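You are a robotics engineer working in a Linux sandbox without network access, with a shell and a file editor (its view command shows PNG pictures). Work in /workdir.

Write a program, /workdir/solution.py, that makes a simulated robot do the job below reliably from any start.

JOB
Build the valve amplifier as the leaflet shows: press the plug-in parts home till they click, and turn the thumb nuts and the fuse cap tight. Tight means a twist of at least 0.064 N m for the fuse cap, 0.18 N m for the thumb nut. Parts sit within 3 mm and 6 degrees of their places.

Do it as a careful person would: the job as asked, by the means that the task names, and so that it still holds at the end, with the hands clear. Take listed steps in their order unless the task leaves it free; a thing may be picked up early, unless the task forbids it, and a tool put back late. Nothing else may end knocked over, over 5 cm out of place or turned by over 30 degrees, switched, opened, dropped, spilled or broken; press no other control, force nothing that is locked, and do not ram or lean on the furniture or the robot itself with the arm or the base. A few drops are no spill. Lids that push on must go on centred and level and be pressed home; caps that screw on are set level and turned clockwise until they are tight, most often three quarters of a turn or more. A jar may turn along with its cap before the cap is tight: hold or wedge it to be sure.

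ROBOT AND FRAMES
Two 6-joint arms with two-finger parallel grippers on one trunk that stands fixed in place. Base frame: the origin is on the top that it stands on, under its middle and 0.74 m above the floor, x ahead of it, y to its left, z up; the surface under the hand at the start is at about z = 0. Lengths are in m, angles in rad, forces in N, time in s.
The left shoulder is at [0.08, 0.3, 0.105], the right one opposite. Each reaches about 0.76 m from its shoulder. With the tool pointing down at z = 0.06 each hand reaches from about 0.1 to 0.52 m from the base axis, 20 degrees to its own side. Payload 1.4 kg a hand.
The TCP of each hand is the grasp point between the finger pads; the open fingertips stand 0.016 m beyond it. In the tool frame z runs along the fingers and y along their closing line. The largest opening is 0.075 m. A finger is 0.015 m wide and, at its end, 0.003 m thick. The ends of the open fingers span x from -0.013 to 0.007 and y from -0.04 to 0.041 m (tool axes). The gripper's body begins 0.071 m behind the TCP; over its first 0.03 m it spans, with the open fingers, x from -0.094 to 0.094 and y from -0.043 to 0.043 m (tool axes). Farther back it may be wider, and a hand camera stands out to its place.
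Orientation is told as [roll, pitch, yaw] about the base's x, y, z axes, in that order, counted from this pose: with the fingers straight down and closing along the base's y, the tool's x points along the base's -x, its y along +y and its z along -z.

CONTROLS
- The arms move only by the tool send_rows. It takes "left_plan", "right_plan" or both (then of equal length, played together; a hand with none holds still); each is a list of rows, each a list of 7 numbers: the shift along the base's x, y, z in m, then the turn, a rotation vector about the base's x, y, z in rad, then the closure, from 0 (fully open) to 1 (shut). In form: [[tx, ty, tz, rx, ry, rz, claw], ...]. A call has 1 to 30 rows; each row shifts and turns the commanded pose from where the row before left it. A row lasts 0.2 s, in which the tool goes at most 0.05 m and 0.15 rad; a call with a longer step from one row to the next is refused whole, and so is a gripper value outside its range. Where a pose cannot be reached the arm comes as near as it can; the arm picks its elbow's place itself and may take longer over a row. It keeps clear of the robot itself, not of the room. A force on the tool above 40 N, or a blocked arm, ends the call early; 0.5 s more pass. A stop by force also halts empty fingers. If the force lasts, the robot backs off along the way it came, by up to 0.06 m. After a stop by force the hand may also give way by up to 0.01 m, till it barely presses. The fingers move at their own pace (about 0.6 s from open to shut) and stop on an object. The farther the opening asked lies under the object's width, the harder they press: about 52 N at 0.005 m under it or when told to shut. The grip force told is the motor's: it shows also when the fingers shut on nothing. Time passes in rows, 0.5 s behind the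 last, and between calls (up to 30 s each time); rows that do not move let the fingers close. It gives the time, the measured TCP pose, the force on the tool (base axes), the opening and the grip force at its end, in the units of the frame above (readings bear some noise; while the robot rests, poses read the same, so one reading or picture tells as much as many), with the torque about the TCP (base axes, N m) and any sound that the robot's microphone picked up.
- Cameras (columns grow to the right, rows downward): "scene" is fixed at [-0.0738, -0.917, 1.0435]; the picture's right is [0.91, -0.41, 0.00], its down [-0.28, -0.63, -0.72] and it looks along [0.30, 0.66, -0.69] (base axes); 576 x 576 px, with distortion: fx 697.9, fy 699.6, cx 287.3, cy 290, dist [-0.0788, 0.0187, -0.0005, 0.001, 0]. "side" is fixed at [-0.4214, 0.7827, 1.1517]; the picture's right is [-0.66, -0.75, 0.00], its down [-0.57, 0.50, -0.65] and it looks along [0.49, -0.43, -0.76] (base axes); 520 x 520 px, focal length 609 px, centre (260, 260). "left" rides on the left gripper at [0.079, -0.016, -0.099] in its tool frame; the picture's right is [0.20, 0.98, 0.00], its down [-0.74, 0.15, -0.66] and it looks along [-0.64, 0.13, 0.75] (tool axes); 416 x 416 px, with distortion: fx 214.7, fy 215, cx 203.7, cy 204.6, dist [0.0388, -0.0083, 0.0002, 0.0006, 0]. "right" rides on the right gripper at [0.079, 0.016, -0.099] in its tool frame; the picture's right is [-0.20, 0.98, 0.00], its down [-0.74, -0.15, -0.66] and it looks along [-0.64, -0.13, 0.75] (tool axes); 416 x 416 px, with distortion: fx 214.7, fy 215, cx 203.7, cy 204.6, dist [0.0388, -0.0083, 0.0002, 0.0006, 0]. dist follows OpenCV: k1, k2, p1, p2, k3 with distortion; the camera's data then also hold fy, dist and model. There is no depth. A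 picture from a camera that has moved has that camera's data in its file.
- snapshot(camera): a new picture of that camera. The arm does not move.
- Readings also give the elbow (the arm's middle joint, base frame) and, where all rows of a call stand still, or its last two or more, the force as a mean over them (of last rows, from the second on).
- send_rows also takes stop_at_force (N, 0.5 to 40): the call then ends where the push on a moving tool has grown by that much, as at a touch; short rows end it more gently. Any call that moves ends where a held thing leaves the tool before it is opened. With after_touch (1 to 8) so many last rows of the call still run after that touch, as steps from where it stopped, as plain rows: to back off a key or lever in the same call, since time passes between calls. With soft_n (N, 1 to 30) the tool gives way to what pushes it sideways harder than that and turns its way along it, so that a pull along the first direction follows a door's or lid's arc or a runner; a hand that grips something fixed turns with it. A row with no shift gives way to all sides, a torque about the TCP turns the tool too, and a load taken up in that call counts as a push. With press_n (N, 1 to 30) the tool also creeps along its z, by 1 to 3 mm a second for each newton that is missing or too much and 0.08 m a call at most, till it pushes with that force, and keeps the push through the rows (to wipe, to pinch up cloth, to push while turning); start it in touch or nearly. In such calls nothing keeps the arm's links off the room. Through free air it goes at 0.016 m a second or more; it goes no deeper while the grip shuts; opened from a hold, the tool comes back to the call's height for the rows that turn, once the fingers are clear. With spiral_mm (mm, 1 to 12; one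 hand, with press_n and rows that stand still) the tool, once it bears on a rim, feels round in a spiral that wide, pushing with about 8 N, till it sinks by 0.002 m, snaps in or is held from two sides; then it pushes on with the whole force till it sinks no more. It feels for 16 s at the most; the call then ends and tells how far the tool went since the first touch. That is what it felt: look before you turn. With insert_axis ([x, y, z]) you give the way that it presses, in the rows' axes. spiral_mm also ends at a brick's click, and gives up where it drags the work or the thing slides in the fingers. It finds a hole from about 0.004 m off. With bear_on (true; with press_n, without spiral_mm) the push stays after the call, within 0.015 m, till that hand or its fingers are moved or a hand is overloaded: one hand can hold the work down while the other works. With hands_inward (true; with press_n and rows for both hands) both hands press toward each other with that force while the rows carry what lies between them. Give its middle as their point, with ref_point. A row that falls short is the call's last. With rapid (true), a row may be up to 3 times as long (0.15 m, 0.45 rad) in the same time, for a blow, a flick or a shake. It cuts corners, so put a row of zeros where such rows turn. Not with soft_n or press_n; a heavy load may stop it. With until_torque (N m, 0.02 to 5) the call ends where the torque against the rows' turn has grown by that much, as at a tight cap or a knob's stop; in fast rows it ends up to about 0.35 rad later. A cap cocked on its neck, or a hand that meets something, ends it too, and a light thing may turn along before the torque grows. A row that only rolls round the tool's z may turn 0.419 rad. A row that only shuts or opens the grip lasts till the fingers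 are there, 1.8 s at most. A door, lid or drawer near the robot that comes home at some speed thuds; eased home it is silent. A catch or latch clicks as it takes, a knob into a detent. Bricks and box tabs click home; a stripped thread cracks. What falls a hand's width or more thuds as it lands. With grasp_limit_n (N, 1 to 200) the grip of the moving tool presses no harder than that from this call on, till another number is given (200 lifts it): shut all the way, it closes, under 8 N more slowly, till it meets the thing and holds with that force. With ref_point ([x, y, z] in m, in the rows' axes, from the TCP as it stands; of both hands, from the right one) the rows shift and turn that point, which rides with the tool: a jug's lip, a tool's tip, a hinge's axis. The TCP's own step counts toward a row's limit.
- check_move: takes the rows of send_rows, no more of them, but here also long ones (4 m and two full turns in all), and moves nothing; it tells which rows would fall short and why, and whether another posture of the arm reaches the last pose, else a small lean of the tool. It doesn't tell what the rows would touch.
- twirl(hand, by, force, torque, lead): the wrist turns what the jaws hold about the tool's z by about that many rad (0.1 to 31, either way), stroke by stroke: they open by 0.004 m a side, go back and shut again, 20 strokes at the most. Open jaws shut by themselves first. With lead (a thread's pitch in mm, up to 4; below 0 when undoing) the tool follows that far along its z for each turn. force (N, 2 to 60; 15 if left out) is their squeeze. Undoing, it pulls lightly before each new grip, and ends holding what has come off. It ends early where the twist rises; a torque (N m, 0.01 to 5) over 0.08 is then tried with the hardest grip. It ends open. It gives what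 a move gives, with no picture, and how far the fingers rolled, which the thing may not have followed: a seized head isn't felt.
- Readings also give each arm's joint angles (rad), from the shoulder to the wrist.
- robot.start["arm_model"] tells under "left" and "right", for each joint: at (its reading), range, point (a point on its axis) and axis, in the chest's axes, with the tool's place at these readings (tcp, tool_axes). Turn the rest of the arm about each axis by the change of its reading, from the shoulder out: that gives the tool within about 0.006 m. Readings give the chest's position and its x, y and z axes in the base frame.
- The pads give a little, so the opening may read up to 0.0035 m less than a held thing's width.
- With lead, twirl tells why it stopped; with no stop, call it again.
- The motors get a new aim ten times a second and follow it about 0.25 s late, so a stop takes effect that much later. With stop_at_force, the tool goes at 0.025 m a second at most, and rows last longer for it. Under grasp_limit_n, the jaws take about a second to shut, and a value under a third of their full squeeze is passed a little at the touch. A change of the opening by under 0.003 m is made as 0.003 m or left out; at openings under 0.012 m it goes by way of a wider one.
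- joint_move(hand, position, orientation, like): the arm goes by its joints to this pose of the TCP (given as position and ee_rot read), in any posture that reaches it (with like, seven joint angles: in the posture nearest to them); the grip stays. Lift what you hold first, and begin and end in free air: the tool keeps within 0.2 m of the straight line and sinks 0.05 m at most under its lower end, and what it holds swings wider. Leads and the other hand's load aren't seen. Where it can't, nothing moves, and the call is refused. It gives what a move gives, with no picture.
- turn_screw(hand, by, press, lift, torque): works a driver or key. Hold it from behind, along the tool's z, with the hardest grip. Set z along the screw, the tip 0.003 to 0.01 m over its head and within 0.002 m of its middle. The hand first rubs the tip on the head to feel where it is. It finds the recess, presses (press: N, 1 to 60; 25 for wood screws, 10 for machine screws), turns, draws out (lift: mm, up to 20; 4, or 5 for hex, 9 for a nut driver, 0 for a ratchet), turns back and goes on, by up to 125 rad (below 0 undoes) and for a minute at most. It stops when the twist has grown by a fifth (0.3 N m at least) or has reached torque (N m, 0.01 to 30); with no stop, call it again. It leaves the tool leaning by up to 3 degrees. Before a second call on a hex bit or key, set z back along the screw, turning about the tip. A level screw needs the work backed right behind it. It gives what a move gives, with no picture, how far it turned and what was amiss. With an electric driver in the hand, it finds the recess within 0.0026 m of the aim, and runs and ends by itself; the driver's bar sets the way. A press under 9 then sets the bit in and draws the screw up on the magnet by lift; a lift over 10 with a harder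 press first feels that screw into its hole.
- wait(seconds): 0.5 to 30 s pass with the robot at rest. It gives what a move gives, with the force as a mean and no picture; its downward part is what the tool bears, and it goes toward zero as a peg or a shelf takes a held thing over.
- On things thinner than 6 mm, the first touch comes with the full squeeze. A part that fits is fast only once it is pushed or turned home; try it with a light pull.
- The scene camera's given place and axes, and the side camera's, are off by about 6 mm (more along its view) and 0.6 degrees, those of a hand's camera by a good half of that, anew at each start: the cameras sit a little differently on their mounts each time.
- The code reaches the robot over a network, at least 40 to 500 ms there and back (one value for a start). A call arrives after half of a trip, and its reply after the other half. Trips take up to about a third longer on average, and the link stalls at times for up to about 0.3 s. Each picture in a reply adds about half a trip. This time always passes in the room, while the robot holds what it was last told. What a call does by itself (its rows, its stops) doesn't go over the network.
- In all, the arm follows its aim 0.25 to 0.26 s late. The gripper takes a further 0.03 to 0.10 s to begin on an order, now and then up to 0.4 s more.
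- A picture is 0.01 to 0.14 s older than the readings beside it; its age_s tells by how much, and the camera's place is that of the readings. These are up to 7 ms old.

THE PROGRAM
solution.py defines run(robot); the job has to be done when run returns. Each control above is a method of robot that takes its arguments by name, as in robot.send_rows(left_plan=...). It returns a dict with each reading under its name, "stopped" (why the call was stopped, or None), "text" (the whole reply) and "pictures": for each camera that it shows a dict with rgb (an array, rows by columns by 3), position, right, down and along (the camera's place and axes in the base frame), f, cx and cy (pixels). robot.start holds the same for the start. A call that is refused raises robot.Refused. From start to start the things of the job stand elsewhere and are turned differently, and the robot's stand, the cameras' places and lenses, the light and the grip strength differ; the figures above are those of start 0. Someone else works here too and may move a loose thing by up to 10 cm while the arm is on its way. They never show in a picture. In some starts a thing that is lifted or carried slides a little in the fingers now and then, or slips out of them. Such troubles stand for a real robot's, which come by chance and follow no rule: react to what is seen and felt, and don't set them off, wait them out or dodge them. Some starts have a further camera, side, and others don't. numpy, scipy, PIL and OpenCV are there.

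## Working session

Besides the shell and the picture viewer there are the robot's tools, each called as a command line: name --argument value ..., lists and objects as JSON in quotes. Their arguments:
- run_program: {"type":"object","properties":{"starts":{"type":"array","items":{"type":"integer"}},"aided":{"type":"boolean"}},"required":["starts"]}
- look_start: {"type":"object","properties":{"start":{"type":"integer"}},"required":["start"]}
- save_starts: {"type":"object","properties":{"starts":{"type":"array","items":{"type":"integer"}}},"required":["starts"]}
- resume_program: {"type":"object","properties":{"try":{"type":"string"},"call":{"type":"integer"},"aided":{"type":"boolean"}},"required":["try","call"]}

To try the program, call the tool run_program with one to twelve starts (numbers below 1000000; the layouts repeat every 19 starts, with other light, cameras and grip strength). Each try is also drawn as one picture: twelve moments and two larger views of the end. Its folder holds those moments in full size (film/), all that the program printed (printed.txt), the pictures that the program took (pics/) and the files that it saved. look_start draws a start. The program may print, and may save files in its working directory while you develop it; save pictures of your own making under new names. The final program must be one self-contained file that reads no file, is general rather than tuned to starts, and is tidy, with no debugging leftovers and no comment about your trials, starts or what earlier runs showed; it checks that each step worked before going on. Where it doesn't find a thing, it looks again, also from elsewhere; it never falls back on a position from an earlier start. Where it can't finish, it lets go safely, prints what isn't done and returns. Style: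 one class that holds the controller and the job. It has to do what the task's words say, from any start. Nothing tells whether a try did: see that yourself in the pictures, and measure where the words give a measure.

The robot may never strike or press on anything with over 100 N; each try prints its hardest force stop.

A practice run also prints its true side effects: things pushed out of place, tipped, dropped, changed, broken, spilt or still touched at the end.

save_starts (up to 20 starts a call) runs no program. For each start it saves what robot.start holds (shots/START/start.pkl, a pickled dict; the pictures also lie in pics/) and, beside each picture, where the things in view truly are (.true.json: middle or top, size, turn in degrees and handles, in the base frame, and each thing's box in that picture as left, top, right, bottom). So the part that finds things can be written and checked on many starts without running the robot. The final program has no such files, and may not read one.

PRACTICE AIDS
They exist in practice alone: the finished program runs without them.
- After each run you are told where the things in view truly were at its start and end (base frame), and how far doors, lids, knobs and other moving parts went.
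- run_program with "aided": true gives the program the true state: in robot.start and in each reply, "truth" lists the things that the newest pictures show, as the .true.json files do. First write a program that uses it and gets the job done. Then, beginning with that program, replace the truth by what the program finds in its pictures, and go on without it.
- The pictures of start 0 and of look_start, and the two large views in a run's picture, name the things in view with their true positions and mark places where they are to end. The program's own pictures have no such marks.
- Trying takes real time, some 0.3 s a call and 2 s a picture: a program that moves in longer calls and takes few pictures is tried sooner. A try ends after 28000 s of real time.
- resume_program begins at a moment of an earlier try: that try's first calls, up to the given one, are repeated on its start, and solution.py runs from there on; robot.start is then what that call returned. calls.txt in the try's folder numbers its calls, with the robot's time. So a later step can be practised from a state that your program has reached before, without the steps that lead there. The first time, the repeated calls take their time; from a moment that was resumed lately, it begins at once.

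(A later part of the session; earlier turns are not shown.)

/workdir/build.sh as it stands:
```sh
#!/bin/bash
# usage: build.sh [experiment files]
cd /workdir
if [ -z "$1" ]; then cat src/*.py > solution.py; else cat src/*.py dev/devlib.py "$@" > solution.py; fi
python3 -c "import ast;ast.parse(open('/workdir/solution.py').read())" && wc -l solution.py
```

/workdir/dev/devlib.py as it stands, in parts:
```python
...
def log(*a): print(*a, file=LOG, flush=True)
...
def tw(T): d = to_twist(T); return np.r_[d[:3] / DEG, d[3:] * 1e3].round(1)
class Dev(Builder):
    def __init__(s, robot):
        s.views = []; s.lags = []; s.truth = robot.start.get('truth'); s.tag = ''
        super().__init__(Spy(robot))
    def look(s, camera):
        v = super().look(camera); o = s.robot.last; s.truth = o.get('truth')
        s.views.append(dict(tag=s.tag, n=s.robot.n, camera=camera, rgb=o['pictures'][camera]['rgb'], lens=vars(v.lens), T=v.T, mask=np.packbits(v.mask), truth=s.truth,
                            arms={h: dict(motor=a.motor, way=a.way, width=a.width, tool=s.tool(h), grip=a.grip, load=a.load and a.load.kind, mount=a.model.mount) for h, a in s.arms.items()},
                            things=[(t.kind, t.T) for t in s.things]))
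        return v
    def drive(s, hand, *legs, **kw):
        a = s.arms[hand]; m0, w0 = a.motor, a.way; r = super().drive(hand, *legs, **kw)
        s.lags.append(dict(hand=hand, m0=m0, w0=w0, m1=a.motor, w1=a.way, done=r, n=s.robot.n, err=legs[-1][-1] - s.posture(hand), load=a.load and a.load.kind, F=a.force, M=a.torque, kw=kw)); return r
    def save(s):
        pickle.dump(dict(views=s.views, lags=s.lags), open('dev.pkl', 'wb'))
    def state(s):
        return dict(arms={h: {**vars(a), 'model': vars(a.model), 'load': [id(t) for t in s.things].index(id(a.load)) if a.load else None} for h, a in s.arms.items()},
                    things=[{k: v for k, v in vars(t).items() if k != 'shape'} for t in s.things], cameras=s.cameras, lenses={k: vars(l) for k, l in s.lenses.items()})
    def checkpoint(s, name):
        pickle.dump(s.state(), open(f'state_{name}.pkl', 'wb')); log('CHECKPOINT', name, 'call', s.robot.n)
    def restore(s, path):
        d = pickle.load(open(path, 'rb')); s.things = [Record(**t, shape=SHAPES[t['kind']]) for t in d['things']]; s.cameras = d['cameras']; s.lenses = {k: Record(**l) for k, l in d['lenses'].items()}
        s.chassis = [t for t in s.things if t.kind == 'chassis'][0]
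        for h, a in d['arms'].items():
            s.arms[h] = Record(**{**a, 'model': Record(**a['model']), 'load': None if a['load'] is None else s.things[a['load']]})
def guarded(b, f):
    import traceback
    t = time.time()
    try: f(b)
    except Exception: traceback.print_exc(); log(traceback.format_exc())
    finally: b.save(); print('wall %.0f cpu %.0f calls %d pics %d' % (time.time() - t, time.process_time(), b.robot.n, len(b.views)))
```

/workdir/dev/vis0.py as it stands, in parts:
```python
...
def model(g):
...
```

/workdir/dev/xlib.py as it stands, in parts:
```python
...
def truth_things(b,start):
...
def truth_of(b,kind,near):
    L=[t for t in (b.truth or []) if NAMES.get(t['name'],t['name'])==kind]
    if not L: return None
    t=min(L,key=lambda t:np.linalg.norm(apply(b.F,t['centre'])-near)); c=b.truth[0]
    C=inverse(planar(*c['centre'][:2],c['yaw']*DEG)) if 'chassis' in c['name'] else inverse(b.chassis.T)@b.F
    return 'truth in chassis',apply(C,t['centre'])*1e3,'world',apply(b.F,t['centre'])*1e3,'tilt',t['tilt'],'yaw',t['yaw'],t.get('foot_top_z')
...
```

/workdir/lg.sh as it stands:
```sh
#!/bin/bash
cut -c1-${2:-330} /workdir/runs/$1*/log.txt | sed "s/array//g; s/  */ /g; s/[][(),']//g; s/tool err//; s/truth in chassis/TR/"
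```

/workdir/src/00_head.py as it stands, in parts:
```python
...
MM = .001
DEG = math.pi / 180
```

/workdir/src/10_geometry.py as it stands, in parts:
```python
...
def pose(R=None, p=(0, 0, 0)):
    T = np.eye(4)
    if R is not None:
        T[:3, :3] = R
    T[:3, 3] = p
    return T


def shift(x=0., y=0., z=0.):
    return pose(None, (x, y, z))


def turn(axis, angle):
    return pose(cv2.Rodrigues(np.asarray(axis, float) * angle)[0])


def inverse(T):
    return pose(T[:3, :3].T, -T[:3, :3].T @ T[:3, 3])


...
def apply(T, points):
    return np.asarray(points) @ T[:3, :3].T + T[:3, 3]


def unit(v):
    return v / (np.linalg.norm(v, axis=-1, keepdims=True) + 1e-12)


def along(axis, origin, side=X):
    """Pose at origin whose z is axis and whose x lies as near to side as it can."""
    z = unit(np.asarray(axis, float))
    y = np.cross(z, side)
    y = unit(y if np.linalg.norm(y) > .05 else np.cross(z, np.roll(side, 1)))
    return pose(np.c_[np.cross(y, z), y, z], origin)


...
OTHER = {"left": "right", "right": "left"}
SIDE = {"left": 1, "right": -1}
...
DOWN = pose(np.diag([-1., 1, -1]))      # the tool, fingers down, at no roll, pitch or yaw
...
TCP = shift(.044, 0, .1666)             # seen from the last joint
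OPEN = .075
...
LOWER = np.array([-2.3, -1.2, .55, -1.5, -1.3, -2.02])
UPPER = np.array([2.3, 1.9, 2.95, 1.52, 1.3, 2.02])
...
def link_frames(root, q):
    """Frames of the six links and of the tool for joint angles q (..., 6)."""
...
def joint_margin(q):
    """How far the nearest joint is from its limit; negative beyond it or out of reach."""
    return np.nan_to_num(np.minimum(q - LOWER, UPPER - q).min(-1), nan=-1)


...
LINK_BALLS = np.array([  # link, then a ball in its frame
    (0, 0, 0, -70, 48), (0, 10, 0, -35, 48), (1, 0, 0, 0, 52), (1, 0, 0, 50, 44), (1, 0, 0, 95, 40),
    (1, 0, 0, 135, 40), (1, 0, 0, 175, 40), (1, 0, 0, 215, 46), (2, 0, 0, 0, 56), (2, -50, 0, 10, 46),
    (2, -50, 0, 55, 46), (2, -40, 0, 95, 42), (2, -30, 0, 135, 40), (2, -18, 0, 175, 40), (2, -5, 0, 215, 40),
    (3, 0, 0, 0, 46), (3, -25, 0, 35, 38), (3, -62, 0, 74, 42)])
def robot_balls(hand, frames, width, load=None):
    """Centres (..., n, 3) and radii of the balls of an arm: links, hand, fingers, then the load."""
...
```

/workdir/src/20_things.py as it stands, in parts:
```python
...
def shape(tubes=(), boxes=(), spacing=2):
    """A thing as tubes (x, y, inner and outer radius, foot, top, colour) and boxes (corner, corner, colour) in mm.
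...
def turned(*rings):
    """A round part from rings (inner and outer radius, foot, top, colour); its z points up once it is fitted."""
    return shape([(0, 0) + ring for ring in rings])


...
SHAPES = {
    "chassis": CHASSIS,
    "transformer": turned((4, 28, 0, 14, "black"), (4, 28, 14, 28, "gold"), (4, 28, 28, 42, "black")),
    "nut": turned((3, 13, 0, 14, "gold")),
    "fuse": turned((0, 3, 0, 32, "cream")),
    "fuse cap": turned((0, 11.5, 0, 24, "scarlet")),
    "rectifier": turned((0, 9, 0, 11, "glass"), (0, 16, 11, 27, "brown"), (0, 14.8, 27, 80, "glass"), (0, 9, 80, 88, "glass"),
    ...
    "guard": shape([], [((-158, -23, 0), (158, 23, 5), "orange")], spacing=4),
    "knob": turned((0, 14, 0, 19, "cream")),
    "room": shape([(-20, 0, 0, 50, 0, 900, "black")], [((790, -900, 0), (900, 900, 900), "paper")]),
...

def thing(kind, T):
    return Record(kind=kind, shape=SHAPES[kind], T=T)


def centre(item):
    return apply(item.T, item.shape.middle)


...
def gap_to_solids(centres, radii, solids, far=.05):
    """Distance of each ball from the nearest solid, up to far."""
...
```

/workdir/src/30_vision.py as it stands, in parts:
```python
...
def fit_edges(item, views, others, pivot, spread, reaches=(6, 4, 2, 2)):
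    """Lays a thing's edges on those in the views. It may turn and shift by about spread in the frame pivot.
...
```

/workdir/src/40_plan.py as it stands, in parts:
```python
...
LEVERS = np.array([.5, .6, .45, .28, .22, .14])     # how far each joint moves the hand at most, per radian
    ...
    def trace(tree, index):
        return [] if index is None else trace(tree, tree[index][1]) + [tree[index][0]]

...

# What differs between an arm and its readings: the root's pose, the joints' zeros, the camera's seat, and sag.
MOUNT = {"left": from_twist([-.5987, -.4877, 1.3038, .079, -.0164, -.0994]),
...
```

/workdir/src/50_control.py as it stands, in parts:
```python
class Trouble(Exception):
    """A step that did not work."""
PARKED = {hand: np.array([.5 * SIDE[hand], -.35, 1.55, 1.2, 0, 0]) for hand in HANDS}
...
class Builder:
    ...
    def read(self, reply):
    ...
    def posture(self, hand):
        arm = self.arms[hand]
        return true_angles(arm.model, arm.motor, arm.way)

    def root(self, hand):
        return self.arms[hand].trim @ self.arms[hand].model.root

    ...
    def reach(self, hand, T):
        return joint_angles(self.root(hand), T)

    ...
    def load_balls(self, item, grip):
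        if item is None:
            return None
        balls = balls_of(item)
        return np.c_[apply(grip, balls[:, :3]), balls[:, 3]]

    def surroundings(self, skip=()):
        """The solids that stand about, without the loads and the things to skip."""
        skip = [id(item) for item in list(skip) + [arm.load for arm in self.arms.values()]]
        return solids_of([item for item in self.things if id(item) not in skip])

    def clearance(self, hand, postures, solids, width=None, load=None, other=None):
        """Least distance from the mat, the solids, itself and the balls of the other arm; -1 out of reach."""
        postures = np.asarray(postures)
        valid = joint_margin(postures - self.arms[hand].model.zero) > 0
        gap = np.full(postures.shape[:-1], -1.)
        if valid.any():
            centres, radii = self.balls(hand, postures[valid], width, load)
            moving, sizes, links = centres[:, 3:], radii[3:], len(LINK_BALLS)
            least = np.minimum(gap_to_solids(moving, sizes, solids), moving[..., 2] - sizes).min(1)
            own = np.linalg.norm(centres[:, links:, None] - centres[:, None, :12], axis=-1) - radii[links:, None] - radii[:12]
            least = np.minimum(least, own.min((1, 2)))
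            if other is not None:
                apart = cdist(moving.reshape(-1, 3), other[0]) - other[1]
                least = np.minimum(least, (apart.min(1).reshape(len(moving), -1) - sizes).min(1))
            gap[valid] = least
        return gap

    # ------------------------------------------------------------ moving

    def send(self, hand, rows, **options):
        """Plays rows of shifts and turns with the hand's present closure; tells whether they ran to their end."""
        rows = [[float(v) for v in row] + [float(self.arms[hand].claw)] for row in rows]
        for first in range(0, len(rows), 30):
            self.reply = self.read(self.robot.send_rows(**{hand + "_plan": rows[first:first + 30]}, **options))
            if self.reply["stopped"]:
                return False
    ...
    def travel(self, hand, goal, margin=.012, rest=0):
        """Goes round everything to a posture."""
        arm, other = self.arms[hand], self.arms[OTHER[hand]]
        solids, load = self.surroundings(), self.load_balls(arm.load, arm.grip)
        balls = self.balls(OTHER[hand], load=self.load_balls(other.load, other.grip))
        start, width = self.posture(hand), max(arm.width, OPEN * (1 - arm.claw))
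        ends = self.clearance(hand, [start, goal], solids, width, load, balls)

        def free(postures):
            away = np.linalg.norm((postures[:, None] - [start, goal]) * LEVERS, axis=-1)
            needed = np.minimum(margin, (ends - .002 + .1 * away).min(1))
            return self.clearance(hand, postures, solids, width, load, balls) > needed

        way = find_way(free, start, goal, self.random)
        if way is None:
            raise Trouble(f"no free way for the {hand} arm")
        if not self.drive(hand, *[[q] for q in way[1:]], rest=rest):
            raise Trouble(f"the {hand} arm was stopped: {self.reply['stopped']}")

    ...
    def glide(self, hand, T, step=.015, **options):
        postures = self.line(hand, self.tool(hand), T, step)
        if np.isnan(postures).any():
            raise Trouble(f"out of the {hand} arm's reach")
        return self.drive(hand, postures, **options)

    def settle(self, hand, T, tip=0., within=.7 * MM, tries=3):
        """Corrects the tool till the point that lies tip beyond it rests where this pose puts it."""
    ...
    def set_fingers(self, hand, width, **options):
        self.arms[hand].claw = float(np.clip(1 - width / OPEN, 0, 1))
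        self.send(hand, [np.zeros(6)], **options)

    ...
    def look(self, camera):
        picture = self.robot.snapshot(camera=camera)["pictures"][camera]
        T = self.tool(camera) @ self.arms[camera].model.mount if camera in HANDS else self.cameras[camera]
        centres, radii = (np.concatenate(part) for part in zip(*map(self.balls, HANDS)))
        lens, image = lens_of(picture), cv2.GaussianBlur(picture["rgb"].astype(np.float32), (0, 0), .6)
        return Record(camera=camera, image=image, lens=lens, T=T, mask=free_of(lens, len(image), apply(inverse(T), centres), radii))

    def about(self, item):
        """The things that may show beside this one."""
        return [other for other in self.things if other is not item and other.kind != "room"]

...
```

View /workdir/v/b.png

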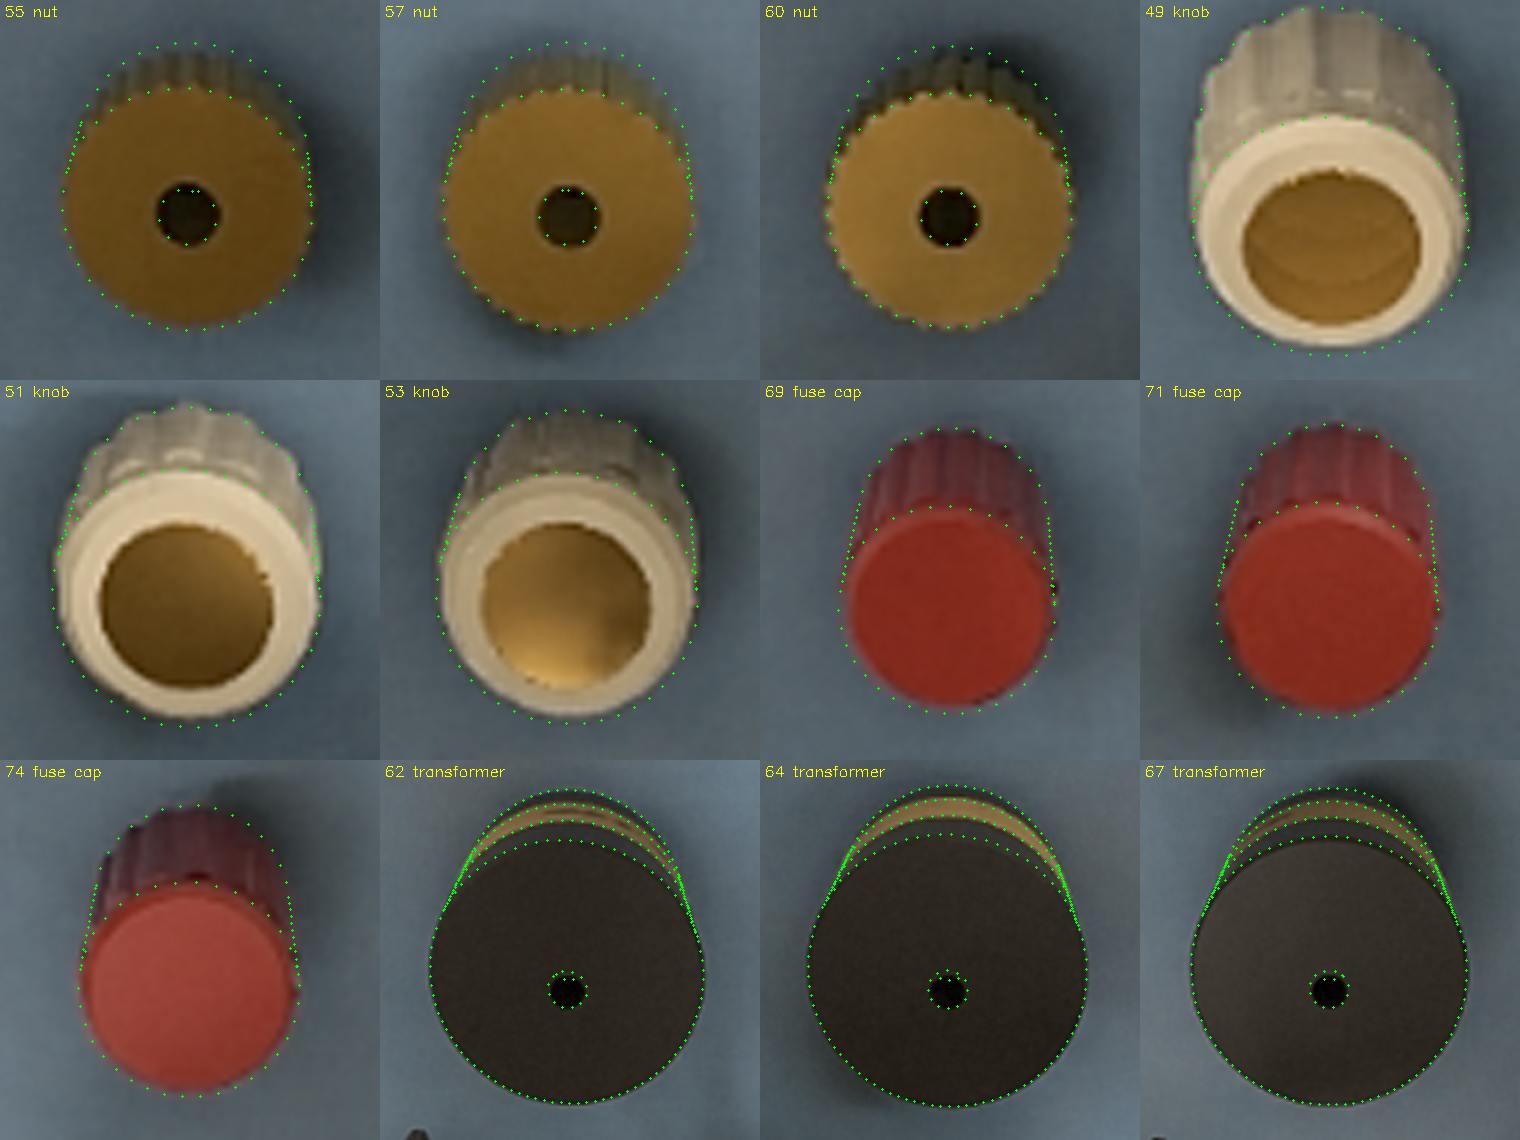

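```bash
cd /workdir; python3 - <<'EOF'
s=open('src/20_things.py').read()
s=s.replace('turned((3, 13, 0, 14, "gold"))','turned((3.3, 7, 0, 3.5, "gold"), (3.3, 12.7, 3.5, 14, "gold"))')
s=s.replace('turned((0, 14, 0, 19, "cream"))','turned((0, 13.7, 0, 17.5, "cream"), (0, 12.5, 17.5, 19, "cream"), (0, 8.8, 19, 19.2, "gold"))')
s=s.replace('turned((0, 11.5, 0, 24, "scarlet"))','turned((0, 11.2, 0, 23.5, "scarlet"))')
s=s.replace('turned((4, 28, 0, 14, "black"), (4, 28, 14, 28, "gold"), (4, 28, 28, 42, "black"))','turned((3.4, 28, 0, 13, "black"), (3.4, 28, 13, 28.5, "gold"), (3.4, 28, 28.5, 42, "black"))')
s=s.replace('''def thing(kind, T):''','''def part(width, hold, squeeze, entry, seat, places, fix):
    """How a part is fitted, in mm: its width, the height of the TCP over its foot, the grip's force, the height
    at which its foot meets its place and at which it ends, those places on the chassis, and what makes it fast."""
    return Record(width=width * MM, hold=hold * MM, squeeze=squeeze, entry=entry * MM, seat=seat * MM,
                  places=np.array(places) * MM, fix=fix)


def pair(x, y):
    return [(x, y), (-x, y)]


PARTS = {
    "transformer": part(56, 23, 200, 106, 52, pair(118.4, 75.6), None),
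    "nut": part(25, 19, 200, 106, 94, pair(118.4, 75.6), "screw"),
    "fuse": part(6, 38, 10, 71.8, 52, [(-135.2, 11.4)], None),
    "fuse cap": part(22, 23, 200, 75, 60, [(-135.2, 11.4)], "screw"),
    "rectifier": part(29.5, 48, 30, 62.9, 52, [(0, 11.4)], "press"),
    "capacitor": part(35, 42, 40, 60.5, 52, pair(62.2, 11.4), "press"),
    "input valve": part(21.5, 41, 30, 59, 52, pair(29.3, -45), "press"),
    "output valve": part(21.5, 44, 30, 59, 52, pair(88, -45), "press"),
    "can": part(27, 41, 30, 107, 59, pair(29.3, -45), "press"),
    "guard": part(46, -5, 200, 106, 89, [(0, -45)], None),
    "knob": part(27.5, 20, 200, 65.2, 53, pair(58.1, -91.9), "press"),
}


def thing(kind, T):''')
open('src/20_things.py','w').write(s)

s=open('src/50_control.py').read()
a=s.index('    def clearance('); b=s.index('    # ------------------------------------------------------------ moving')
s=s[:a]+'''    def gaps(self, hand, postures, solids, width=None, load=None, other=None):
        """Distance of each of the arm's balls from the mat, the solids, the arm and other balls; -1 out of reach."""
        postures = np.asarray(postures)
        valid = joint_margin(postures - self.arms[hand].model.zero) > 0
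        centres, radii = self.balls(hand, postures[valid], width, load)
        links = len(LINK_BALLS)
        least = np.minimum(gap_to_solids(centres, radii, solids), centres[..., 2] - radii)
        own = np.linalg.norm(centres[:, links:, None] - centres[:, None, :12], axis=-1) - radii[links:, None] - radii[:12]
        least[:, links:] = np.minimum(least[:, links:], own.min(2))
        if other is not None:
            apart = (cdist(centres.reshape(-1, 3), other[0]) - other[1]).min(1)
            least = np.minimum(least, apart.reshape(least.shape) - radii)
        gaps = np.full(postures.shape[:-1] + (len(radii) - 3,), -1.)
        gaps[valid] = least[:, 3:]
        return gaps

    def clearance(self, *arguments, **options):
        return self.gaps(*arguments, **options).min(-1)

    def other_balls(self, hand):
        other = self.arms[OTHER[hand]]
        return self.balls(OTHER[hand], load=self.load_balls(other.load, other.grip))

'''+s[b:]
s=s.replace('''        arm, other = self.arms[hand], self.arms[OTHER[hand]]
        solids, load = self.surroundings(), self.load_balls(arm.load, arm.grip)
        balls = self.balls(OTHER[hand], load=self.load_balls(other.load, other.grip))
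''','''        arm = self.arms[hand]
        solids, load, balls = self.surroundings(), self.load_balls(arm.load, arm.grip), self.other_balls(hand)
''')
open('src/50_control.py','w').write(s)

s=open('src/40_plan.py').read()
s=s.replace('''# What differs between an arm''','''def grasp(height, lean=0., depth=0.):
    """The tool in a part's frame: it points at the axis at this height, leans from it, and stays back by depth."""
    return shift(z=height) @ turn(Y, lean) @ DOWN @ shift(z=-depth)


def turns(count=24):
    return np.array([turn(Z, angle) for angle in np.arange(count) * 2 * np.pi / count])


def shifts(direction, lengths):
    return np.array([pose(None, direction * length) for length in lengths])


def top_grasps(kind):
    """Grasps along a part's axis, and what each costs."""
    leans = np.array([0, -8, 8]) * DEG
    return (turns() @ np.array([grasp(PARTS[kind].hold, lean) for lean in leans])[:, None]).reshape(-1, 4, 4), np.repeat(abs(leans) * 8, 24)


def side_grasps(kind, end, depth=None):
    """Grasps across a long part near its foot or its top, and what each costs; its x is up where it lies."""
    length, width = 2 * SHAPES[kind].half[2], PARTS[kind].width
    height = {"foot": 18 * MM if kind == "rectifier" else 14 * MM, "top": length - (17 if "valve" in kind or kind == "rectifier" else 10) * MM}[end]
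    depth = 18.5 * MM - width / 2 if depth is None else depth
    poses = [grasp(height, (90 + tilt) * DEG, depth) @ turn(Z, flip) for tilt in (0, -15, 15, -30, 30) for flip in (0, np.pi)]
    return np.array(poses), np.repeat([0, .1, .1, .3, .3], 2) + np.tile([0, .15] if end == "foot" else [.15, 0], 5)


# What differs between an arm''')
open('src/40_plan.py','w').write(s)
EOF
cat > src/60_handle.py <<'EOF'

    # ------------------------------------------------------------ taking and passing on

    def rate_lines(self, hand, lines, width, skip=(), load=None, other=None):
        """What speaks against each of these lines of tool poses: tight gaps and joints near their limits."""
        q = self.reach(hand, lines)
        gaps = self.gaps(hand, q, self.surroundings(skip), width, load, other)
        crowding = (np.maximum(1 - gaps.min(-2) / .008, 0) ** 2).sum(-1)
        strain = np.maximum(1 - joint_margin(q - self.arms[hand].model.zero).min(-1) / .25, 0) ** 2
        return np.where(gaps.min((-1, -2)) > 0, crowding / 3 + strain, np.inf)

    def plan_pick(self, hand, item, grasps, costs):
        """Cost, grasp and opening of the best way to take a thing from where it is."""
        lines = (item.T @ grasps)[:, None] @ shifts(-Z, (0, .012, .025, .045))
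        best = (np.inf, None, None)
        for spare, cost in ((.022, 0), (.014, .3), (.008, 1.)):
            width = min(PARTS[item.kind].width + spare, OPEN)
            rates = self.rate_lines(hand, lines, width, [item]) + costs + cost
            if rates.min() < best[0]:
                best = rates.min(), grasps[rates.argmin()], width
        return best

    def close_on(self, hand, item):
        arm, kind = self.arms[hand], PARTS[item.kind]
        self.set_fingers(hand, 0, grasp_limit_n=kind.squeeze)
        if abs(arm.width - kind.width) > .004:
            raise Trouble(f"the {hand} hand missed the {item.kind}")
        grip = inverse(self.tool(hand)) @ item.T
        axis = unit(grip[:3, 2] * [1, 0, 1])
        arm.load, arm.grip = item, along(axis, grip[:3, 3] * [1, 0, 1], grip[:3, 0])
        arm.taken = arm.grip

    def pick_up(self, hand, item, held, width):
        arm = self.arms[hand]
        arm.claw, arm.trim = 1 - width / OPEN, np.eye(4)
        self.travel(hand, self.reach(hand, item.T @ held @ shift(z=-.045)), rest=2)
        lying = abs(item.T[2, 2]) < .5
        fit = fit_edges(item, [self.look(hand)], self.about(item), pose(None, centre(item)),
                        [0, 0, .1 * lying, .005, .005, .0005], (10, 6, 3, 2))
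        self.note("pick fit", item.kind, fit)
        item.T = fit.T
        self.glide(hand, item.T @ held, rest=1)
        self.settle(hand, item.T @ held, tries=2)
        self.close_on(hand, item)
        self.glide(hand, shift(z=.04) @ self.tool(hand), rest=2)
        self.check_load(hand, self.look(hand))

    def check_load(self, hand, view):
        """Measures how the part sits in the fingers."""
        arm, tool = self.arms[hand], self.tool(hand)
        if abs(arm.width - PARTS[arm.load.kind].width) > .004:
            raise Trouble(f"the {arm.load.kind} slipped out of the {hand} hand")
        fit = fit_edges(thing(arm.load.kind, tool @ arm.taken), [view], self.about(arm.load), tool @ shift(z=.008),
                        [.01, .02, .01, .0012, .0007, .001], (8, 5, 3, 2))
        self.note("in hand", arm.load.kind, fit)
        arm.load.T, arm.grip = fit.T, inverse(tool) @ fit.T

    def plan_meeting(self, giver, grasps, costs):
        """The giver's posture and the taker's grasp for passing a part on in the air."""
        taker, arm = OTHER[giver], self.arms[giver]
        width, links = PARTS[arm.load.kind].width, len(LINK_BALLS)

        def hand_at(hand, T, opening):
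            centres, radii = robot_balls(hand, np.tile(T, (7, 1, 1)), opening)
            return centres[links:], radii[links:]

        costs = np.array(costs, float)
        giving = [np.concatenate(part) for part in zip(*[hand_at(giver, shift(z=-back), width + spare)
                                                        for back, spare in ((0, 0), (0, .014), (.012, .014), (.03, .014))])]
        for k, held in enumerate(grasps):
            taking = [np.concatenate(part) for part in zip(*[hand_at(taker, arm.grip @ held @ shift(z=-back), width + spare)
                                                            for back, spare in ((0, 0), (0, .022), (.02, .022))])]
            gaps = (cdist(taking[0], giving[0]) - giving[1]).min(1) - taking[1]
            costs[k] += np.inf if gaps.min() < MM else (np.maximum(1 - gaps / (.004 + taking[1] * 1.5), 0) ** 2).sum() / 6
        some = np.argsort(costs)[:16]
        some = some[np.isfinite(costs[some])]
        q = self.random.uniform(LOWER + .25, UPPER - .25, (60000, 6))
        q[:, 0] = -SIDE[giver] * self.random.uniform(.2, 1.6, len(q))
        tools = link_frames(self.root(giver), q)[:, 6]
        x, y, z = tools[:, :3, 3].T
        good = (x > .1) & (x < .48) & (abs(y) < .2) & (z > .1) & (z < .33)
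        q, tools = q[good], tools[good]
        poses = tools[:, None] @ arm.grip @ grasps[some]
        room = np.minimum(*[joint_margin(self.reach(taker, poses @ shift(z=-back))) for back in (0, .045)])
        room = np.minimum(room, joint_margin(self.reach(giver, tools @ shift(z=-.04)))[:, None])
        far = np.linalg.norm((q - self.posture(giver)) * LEVERS, axis=1)
        rates = np.where(room > .15, costs[some] + (far + 3 * tools[:, 2, 3])[:, None] - 2 * np.minimum(room, .35), np.inf)
        solids, load = self.surroundings(), self.load_balls(arm.load, arm.grip)
        for index in np.argsort(rates, axis=None)[:400]:
            i, k = np.unravel_index(index, rates.shape)
            if np.isinf(rates[i, k]):
                break
            give = self.reach(giver, tools[i] @ shifts(-Z, (0, .04)))
            take = self.reach(taker, poses[i, k] @ shifts(-Z, (0, .045)))
            if self.clearance(giver, give, solids, width, load).min() > .025 < self.clearance(taker, take, solids).min():
                (a, r), (b, s) = self.balls(giver, give[0]), self.balls(taker, take[0])
                apart = cdist(a, b) - r[:, None] - s
                if min(apart[:links].min(), apart[:, :links].min()) > .03:
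                    return q[i], grasps[some[k]]
        raise Trouble(f"the hands cannot meet to pass on the {arm.load.kind}")

    def hand_over(self, giver, grasps, costs):
        taker, item = OTHER[giver], self.arms[giver].load
        posture, held = self.plan_meeting(giver, grasps, costs)
        self.travel(giver, posture, rest=1)
        self.check_load(giver, self.look(giver))
        self.arms[taker].claw = 1 - min(PARTS[item.kind].width + .022, OPEN) / OPEN
        self.travel(taker, self.reach(taker, item.T @ held @ shift(z=-.045)), rest=2)
        fit = fit_edges(item, [self.look(taker)], self.about(item), pose(None, centre(item)), [.02] * 3 + [.0015] * 3, (8, 5, 3, 2))
        self.note("meet fit", item.kind, fit)
        self.glide(taker, fit.T @ held, rest=1)
        self.settle(taker, fit.T @ held, tries=2)
        self.close_on(taker, thing(item.kind, fit.T))
        self.arms[taker].load = item
        self.let_go(giver, self.tool(giver) @ shift(z=-.04))
        self.check_load(taker, self.look(taker))

    def let_go(self, hand, away, spare=.014):
        arm = self.arms[hand]
        arm.load = None
        self.set_fingers(hand, min(arm.width + spare, OPEN))
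        self.glide(hand, away)

    # ------------------------------------------------------------ fitting

    def sight(self, hand):
        """Looks, and trims the arm's place so that the chassis is where the camera sees it."""
        view, arm = self.look(hand), self.arms[hand]
        fit = fit_edges(self.chassis, [view], self.about(self.chassis), view.T, [.005] * 3 + [.0012] * 3, (5, 3, 2, 2))
        self.note("sight", hand, fit)
        if fit.share > .45:
            correction = self.chassis.T @ inverse(fit.T)
            arm.trim, view.T = correction @ arm.trim, correction @ view.T
            self.read(self.reply)
        return view

    def aim_at(self, hand, seat):
        """The tool's pose, nearest to its present one, that puts the held round part at this pose."""
        arm = self.arms[hand]
        return along(seat[:3, 2], seat[:3, 3], arm.load.T[:3, 0]) @ inverse(arm.grip)

    def height(self, hand):
        return self.arms[hand].load.T[2, 3]

    def bring(self, hand, place):
        """Takes the held part to hover over its place, turned so that the hand has room all the way down."""
        arm, kind = self.arms[hand], PARTS[self.arms[hand].load.kind]
        tools = place @ turns(36) @ inverse(arm.grip)
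        lines = shifts(Z, np.linspace(kind.seat, kind.entry + .014, 5)) @ tools[:, None]
        rates = self.rate_lines(hand, lines, kind.width + .012)
        rates += .1 * np.linalg.norm(np.nan_to_num(self.reach(hand, lines[:, 0]))[:, 5:], axis=1)
        if np.isinf(rates.min()):
            raise Trouble(f"the {hand} hand has no room at the {arm.load.kind}'s place")
        self.travel(hand, self.reach(hand, lines[rates.argmin(), -1]), rest=2)

    def enter(self, hand, place, depth=.004):
        """Lowers the held part into the mouth of its place, correcting by eye till it goes in."""
        arm, kind = self.arms[hand], PARTS[self.arms[hand].load.kind]
        self.check_load(hand, self.sight(hand))
        for attempt in range(12):
            angle = 2.4 * attempt
            nudge = .8 * MM * math.sqrt(max(attempt - 1, 0)) * np.array([math.cos(angle), math.sin(angle)])
            above = shift(*nudge, kind.entry + .003) @ place
            self.glide(hand, self.aim_at(hand, above), rest=1)
            for _ in range(3):
                self.check_load(hand, self.sight(hand))
                if np.linalg.norm((arm.load.T - above)[:2, 3]) < .5 * MM:
                    break
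                self.settle(hand, self.aim_at(hand, above), arm.grip[2, 3], .4 * MM, 2)
            self.trace(hand, "above", place)
            self.glide(hand, shift(z=kind.entry - depth - self.height(hand)) @ self.tool(hand), pace=.15, rest=1, touch=True)
            self.trace(hand, "down", place)
            if self.height(hand) < kind.entry - depth / 2:
                return
        raise Trouble(f"the {arm.load.kind} does not go into its place")
EOF
cat >> dev/devlib.py <<'EOF'
def _note(s, what, kind, fit): log('  ', what, kind, tw(fit.motion), '%.2f' % fit.share, fit.count)
def _trace(s, hand, what, place, peek=True):
    a = s.arms[hand]; r = s.reply; t = None
    if peek and a.load and s.truth is not None and hasattr(s, 'F'):
        if s.robot.last.get('truth') is None or 'pictures' not in s.robot.last or not s.robot.last['pictures']: s.look(hand)
        t = truth_of(s, a.load.kind, centre(a.load))
    p = apply(inverse(s.chassis.T), place[:3, 3]) * [1, 1, 0] * 1e3
    log(what, 'n', s.robot.n, 'mid', apply(inverse(s.chassis.T), centre(a.load)) * 1e3 - p if a.load else '', 'TR', t and (t[1] - p, t[5], t[7]), 'F', a.force, 'M', np.round(a.torque * 100), 'w %.1f' % (a.width * 1e3),
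        [l[:200] for l in r['text'].split('\n') if not l.startswith(('left', 'right', 'chest', 't:'))] or '')
Dev.note = _note; Dev.trace = _trace
EOF
sed -i 's/class Dev(Builder):/class Dev(Builder):\n    reply = None/; s/        super().__init__(Spy(robot))/        super().__init__(Spy(robot)); s.reply = robot.start/' dev/devlib.py
cat > dev/x8.py <<'EOF'
def lying(b,start):
    P=truth_things(b,start)
    for t in P:
        if abs(t.T[2,2])<.5:
            c=centre(t); ax=t.T[:3,2]
            if 'valve' in t.kind: ax=-t.T[:3,1]
            if t.kind=='capacitor': ax=-ax
            t.T=along(ax,c,Z)@shift(*-t.shape.middle)
    return P
def near(b,kind,x,y): return min([t for t in b.things if t.kind==kind],key=lambda t:np.hypot(*(centre(t)[:2]-[x,y])))
def place_of(b,kind,k): return b.chassis.T@shift(*PARTS[kind].places[k])
def job(b):
    b.restore('/workdir/runs/006_start16/state_cal.pkl'); b.things+=lying(b,16)
    b.things.append(thing('leaflet',shift(.58,-.07,0)@turn(Y,.4)))
    for kind,xy,k in (('rectifier',(.56,.19),0),('capacitor',(.55,.32),0),('input valve',(.44,.33),0),('output valve',(.16,.28),0),('can',(.255,.25),0)):
        it=near(b,kind,*xy); b.tag=kind; log('=====',kind); h='right'; a=b.arms[h]
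        c,G,w=b.plan_pick('left',it,*side_grasps(kind,'foot')); log('plan',c,w,tw(G))
        b.pick_up('left',it,G,w); b.hand_over('left',*top_grasps(kind)); b.checkpoint('got_'+kind[:3]); b.look('left'); b.travel('left',PARKED['left'])
        P=place_of(b,kind,k); b.bring(h,P); b.enter(h,P)
        K=PARTS[kind]; T=shift(z=-b.height(h))@b.tool(h)
        for z in (K.seat+.001,K.seat-.003,K.seat-.006,K.seat-.009):
            ok=b.glide(h,shift(z=z)@T,pace=.2,rest=2,touch=True); b.trace(h,'press %.0f'%(z*1e3),P)
            if not ok or 'click' in b.reply['text']: log(list(b.reply)); break
        b.glide(h,shift(z=b.height(h))@T,rest=1); b.let_go(h,shift(z=.06)@b.tool(h)); b.look(h); log(truth_of(b,kind,centre(it))); b.travel(h,PARKED[h])
def run(robot): guarded(Dev(robot), job)
EOF
./build.sh dev/xlib.py dev/x8.py
```

```text
1300 solution.py
```

resume_program --try "006_start16" --call 45 --aided true

```text
start 16: the program ran to its end; ended at 299 s after 185 calls; force stops 1, the hardest at 40 N; side effects: kit output1 is still touched; picture: runs/016_start16/film.png
truly, at the start (base frame, m): amplifier chassis middle [0.32, -0.07, 0.055], turned -90.0 degrees; output transformer middle [0.49, -0.052, 0.021], turned 141.0 degrees; output transformer middle [0.357, -0.348, 0.021], turned -149.0 degrees; valve guard middle [0.299, -0.487, 0.017], turned -2.0 degrees; rectifier valve middle [0.563, 0.187, 0.015], turned 36.0 degrees; fuse cap middle [0.473, -0.336, 0.012], turned -5.0 degrees; input valve middle [0.286, 0.122, 0.011], turned -26.0 degrees; output valve middle [0.506, 0.06, 0.011], turned -174.0 degrees; screening can middle [0.085, 0.066, 0.013], turned 81.0 degrees; capacitor middle [0.547, 0.323, 0.018], turned 151.0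 degrees; fluted knob middle [0.46, -0.554, 0.01], turned 18.0 degrees; thumb nut middle [0.436, -0.41, 0.007], turned -96.0 degrees; thumb nut middle [0.529, -0.34, 0.007], turned 152.0 degrees; input valve middle [0.443, 0.329, 0.011], turned 43.0 degrees; output valve middle [0.163, 0.283, 0.011], turned 133.0 degrees; screening can middle [0.255, 0.249, 0.013], turned -44.0 degrees
truly, at the end (base frame, m): amplifier chassis middle [0.32, -0.07, 0.055], turned -90.0 degrees; output transformer middle [0.49, -0.052, 0.021], turned 141.0 degrees; output transformer middle [0.357, -0.348, 0.021], turned -149.0 degrees; valve guard middle [0.299, -0.487, 0.017], turned -2.0 degrees; rectifier valve middle [0.332, -0.07, 0.095], turned -124.0 degrees; fuse cap middle [0.473, -0.336, 0.012], turned -5.0 degrees; input valve middle [0.286, 0.122, 0.011], turned -26.0 degrees; output valve middle [0.506, 0.06, 0.011], turned -174.0 degrees; screening can middle [0.085, 0.066, 0.013], turned 81.0 degrees; capacitor middle [0.332, -0.132, 0.078], turned 160.0 degrees; fluted knob middle [0.46, -0.554, 0.01], turned 18.0 degrees; thumb nut middle [0.436, -0.41, 0.007], turned -96.0 degrees; thumb nut middle [0.529, -0.34, 0.007], turned 152.0 degrees; input valve middle [0.276, -0.091, 0.086], turned -173.0 degrees; output valve middle [0.179, 0.282, 0.04], turned 134.0 degrees; screening can middle [0.255, 0.249, 0.013], turned -44.0 degrees
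Traceback (most recent call last):
  File "solution.py", line 1208, in guarded
    try: f(b)
         ~^^^
  File "solution.py", line 1293, in job
    b.pick_up('left',it,G,w); b.hand_over('left',*top_grasps(kind)); b.checkpoint('got_'+kind[:3]); b.look('left'); b.travel('left',PARKED['left'])
                              ~~~~~~~~~~~^^^^^^^^^^^^^^^^^^^^^^^^^^
  File "solution.py", line 1087, in hand_over
    posture, held = self.plan_meeting(giver, grasps, costs)
                    ~~~~~~~~~~~~~~~~~^^^^^^^^^^^^^^^^^^^^^^
  File "solution.py", line 1083, in plan_meeting
    raise Trouble(f"the hands cannot meet to pass on the {arm.load.kind}")
<run_path>.Trouble: the hands cannot meet to pass on the output valve
wall 207 cpu 5 calls 185 pics 66
```

```bash
cd /workdir; ./lg.sh 016 330 | grep -v "^ *sight\|^ *in hand" | head -70
```

```text
===== rectifier
plan 2.0570533829053614 0.037500000000000006 -109.6 -0. 142.8 3.6 0. 17. 
 pick fit rectifier -0. 0. -1.5 3.9 3.9 -0.2 0.61 140
 meet fit rectifier  3.3 -1.5 -0.5 -0. 0.3 -2.3 0.49 69
CHECKPOINT got_rec call 19
above n 28 mid  -0.1 0.3 109.3 TR  1.  -0.4 106.  5 -125.0 F  2.4 0.1 -2.2 M 7. 5. 2. w 28.1 
down n 30 mid  1.2 0.2 107.5 TR  1.  -0.4 106.  5 -125.0 F 3. 4.7 8.7 M -10. 7. 2. w 28.1 
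above n 35 mid  -0. -0.5 110.5 TR  1.  -0.4 108.  5 -125.0 F -2.1 -2.9 -1.7 M  5. -2. 1. w 28.1 
down n 37 mid  1.1 -0.4 106.8 TR  1.  -1.4 106.  6 -125.0 F -0.4 3.6 15.4 M -21. 13. 1. w 28.1 
above n 48 mid  1.5 0.1 109.6 TR  2.  -0.4 106.  4 -125.0 F 3.8 4.9 2.  M  2. -1. -2. w 28.1 
down n 50 mid  1.6 -0.5 108.1 TR  2.  -1.4 106.  5 -124.0 F  0.9 2.6 10.2 M -11. 12. -3. w 28.1 
above n 61 mid  0. 1. 110.2 TR  1.  0.6 107.  5 -124.0 F -0.1 2.2 -2.3 M -1. 3. -7. w 28.1 
down n 63 mid  0. 1.5 107.4 TR  0.  0.6 106.  5 -124.0 F -0.7 0.2 7.2 M -10. 11. -6. w 28.1 
above n 68 mid  0.5 -1.8 110.8 TR  1.  -2.4 108.  5 -124.0 F  1.6 0.9 -2.4 M -2. 2. 0. w 28.1 
down n 70 mid  -0.8 -1.3 102.3 TR  -1.  -2.4 100.  5 -124.0 F  0.2 -0.1 1.9 M -7. 3. 0. w 28.1 
press 53 n 72 mid -1.8 -1.3 98.5 TR -2.  -2.4 96.  5 -124.0 F 3.2 3.8 8.2 M -5. 15. 3. w 28.1 
press 49 n 74 mid -0.5 -1.4 96.9 TR -1.  -2.4 96.  6 -124.0 F  0. 3.3 14.4 M -7. 22. 2. w 28.1 
press 46 n 76 mid -0.4 -1.4 96.9 TR -2.  -2.4 96.  6 -124.0 F -0.3 2.2 17.6 M -1. 31. 2. w 28.1 
press 43 n 78 mid  0.7 1. 95.  TR  0.  0.6 95.  0 -124.0 F -1.1 1.6 18.4 M -12. 27. -6. w 28.3 heard: snap
TR  0. 12. 95. world 329.3 -71.2 95.  tilt 0 yaw -124.0 0.052 0.138
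===== capacitor
plan 0.7143388180642087 0.057 -109.6 -0. 142.8 1. 0. 13.7
 pick fit capacitor  0. 0. -0.1 1.1 2. -0.7 0.64 121
 meet fit capacitor -1.1 -0.4 -0.4 -0.1 0.2 -1.8 0.95 60
CHECKPOINT got_cap call 102
above n 117 mid  0.4 -0.2 90.2 TR  0.8 -0.4 91.  1 160.0 F -5.3 -3.5 -3.  M  8. -1. 1. w 34.1 
down n 119 mid -0.4 0.8 81.4 TR -0.2 -0.4 82.  1 160.0 F 2.8 0.7 2.9 M  4. 7. -2. w 34.1 
press 53 n 121 mid -1.1 1.5 78.7 TR -0.2 0.6 80.  1 160.0 F 0.8 0.5 2.  M -1. 7. -2. w 34.1 
press 49 n 123 mid -0.7 1.3 77.4 TR -0.2 0.6 79.  1 160.0 F  2.4 1.7 11.7 M  2. 19. 0. w 34.1 
press 46 n 125 mid -0. 1.4 75.6 TR -0.2 0.6 78.  0 160.0 F  3.3 2. 16.7 M  2. 55. -1. w 34.1 heard: snap
press 43 n 127 mid -0.2 1.1 74.8 TR -0.2 0.6 78.  0 160.0 F  1.2 1.8 20.5 M -10. 67. 4. w 34.1 
TR 62. 12. 78. world  329.2 -133.2 78.  tilt 0 yaw 160.0 0.052 0.104
===== input valve
plan 0.7688281250969294 0.0435 -127.3 -0. 127.3 7.7 0. 14. 
 pick fit input valve -0. -0. -2.4 1.9 0. 0.1 0.66 64
 meet fit input valve  0.1 -0.1 -0.1 -0.6 0.2 -0.4 0.44 43
CHECKPOINT got_inp call 150
above n 162 mid -0. 0.1 89.1 TR -8.3 -1.  94.  2 -173.0 F -3. -2.4 -3.5 M -2. 4. -2. w 20.9 stops so far: 1 the hardest at 40 N
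down n 164 mid -0.6 0.3 82.  TR -8.3 0.  87.  2 -173.0 F -0.3 0.1 1.5 M -5. 4. -4. w 20.9 stops so far: 1 the hardest at 40 N
press 53 n 166 mid  0.2 0.3 80.6 TR -8.3 0.  86.  2 -173.0 F -3.2 -2.4 1.2 M  6. -2. -3. w 20.9 stops so far: 1 the hardest at 40 N
press 49 n 168 mid  0.5 0.5 79.4 TR -8.3 0.  86.  1 -173.0 F  1.6 4.3 13.8 M  6. 22. -5. w 20.6 stops so far: 1 the hardest at 40 N
press 46 n 170 mid  0.9 1.1 79.1 TR -8.3 0.  86.  1 -173.0 F -0.3 2.7 21.1 M 10. 31. 2. w 20.6 stops so far: 1 the hardest at 40 N
press 43 n 172 mid  2.1 0.1 77.8 TR -8.3 0.  86.  1 -173.0 F -0.7 2.5 23.6 M 14. 26. -5. w 20.6 stops so far: 1 the hardest at 40 N
TR  21. -44. 86. world 273.2 -92.1 86.  tilt 0 yaw -173.0 0.059 0.113
===== output valve
plan 1.0986788160589889 0.0435 -155.9 -0. 90. 6.7 0. 17.9
 pick fit output valve  0. -0. 0.1 -1. 1.1 0.1 0.63 79
Traceback most recent call last:
 File "solution.py" line 1208 in guarded
 try: fb
 ~^^^
 File "solution.py" line 1293 in job
 b.pick_upleftitGw; b.hand_overleft*top_graspskind; b.checkpointgot_+kind:3; b.lookleft; b.travelleftPARKEDleft
 ~~~~~~~~~~~^^^^^^^^^^^^^^^^^^^^^^^^^^
 File "solution.py" line 1087 in hand_over
 posture held = self.plan_meetinggiver grasps costs
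 ~~~~~~~~~~~~~~~~~^^^^^^^^^^^^^^^^^^^^^^
 File "solution.py" line 1083 in plan_meeting
 raise Troublef"the hands cannot meet to pass on the {arm.load.kind}"
<run_path>.Trouble: the hands cannot meet to pass on the output valve
```

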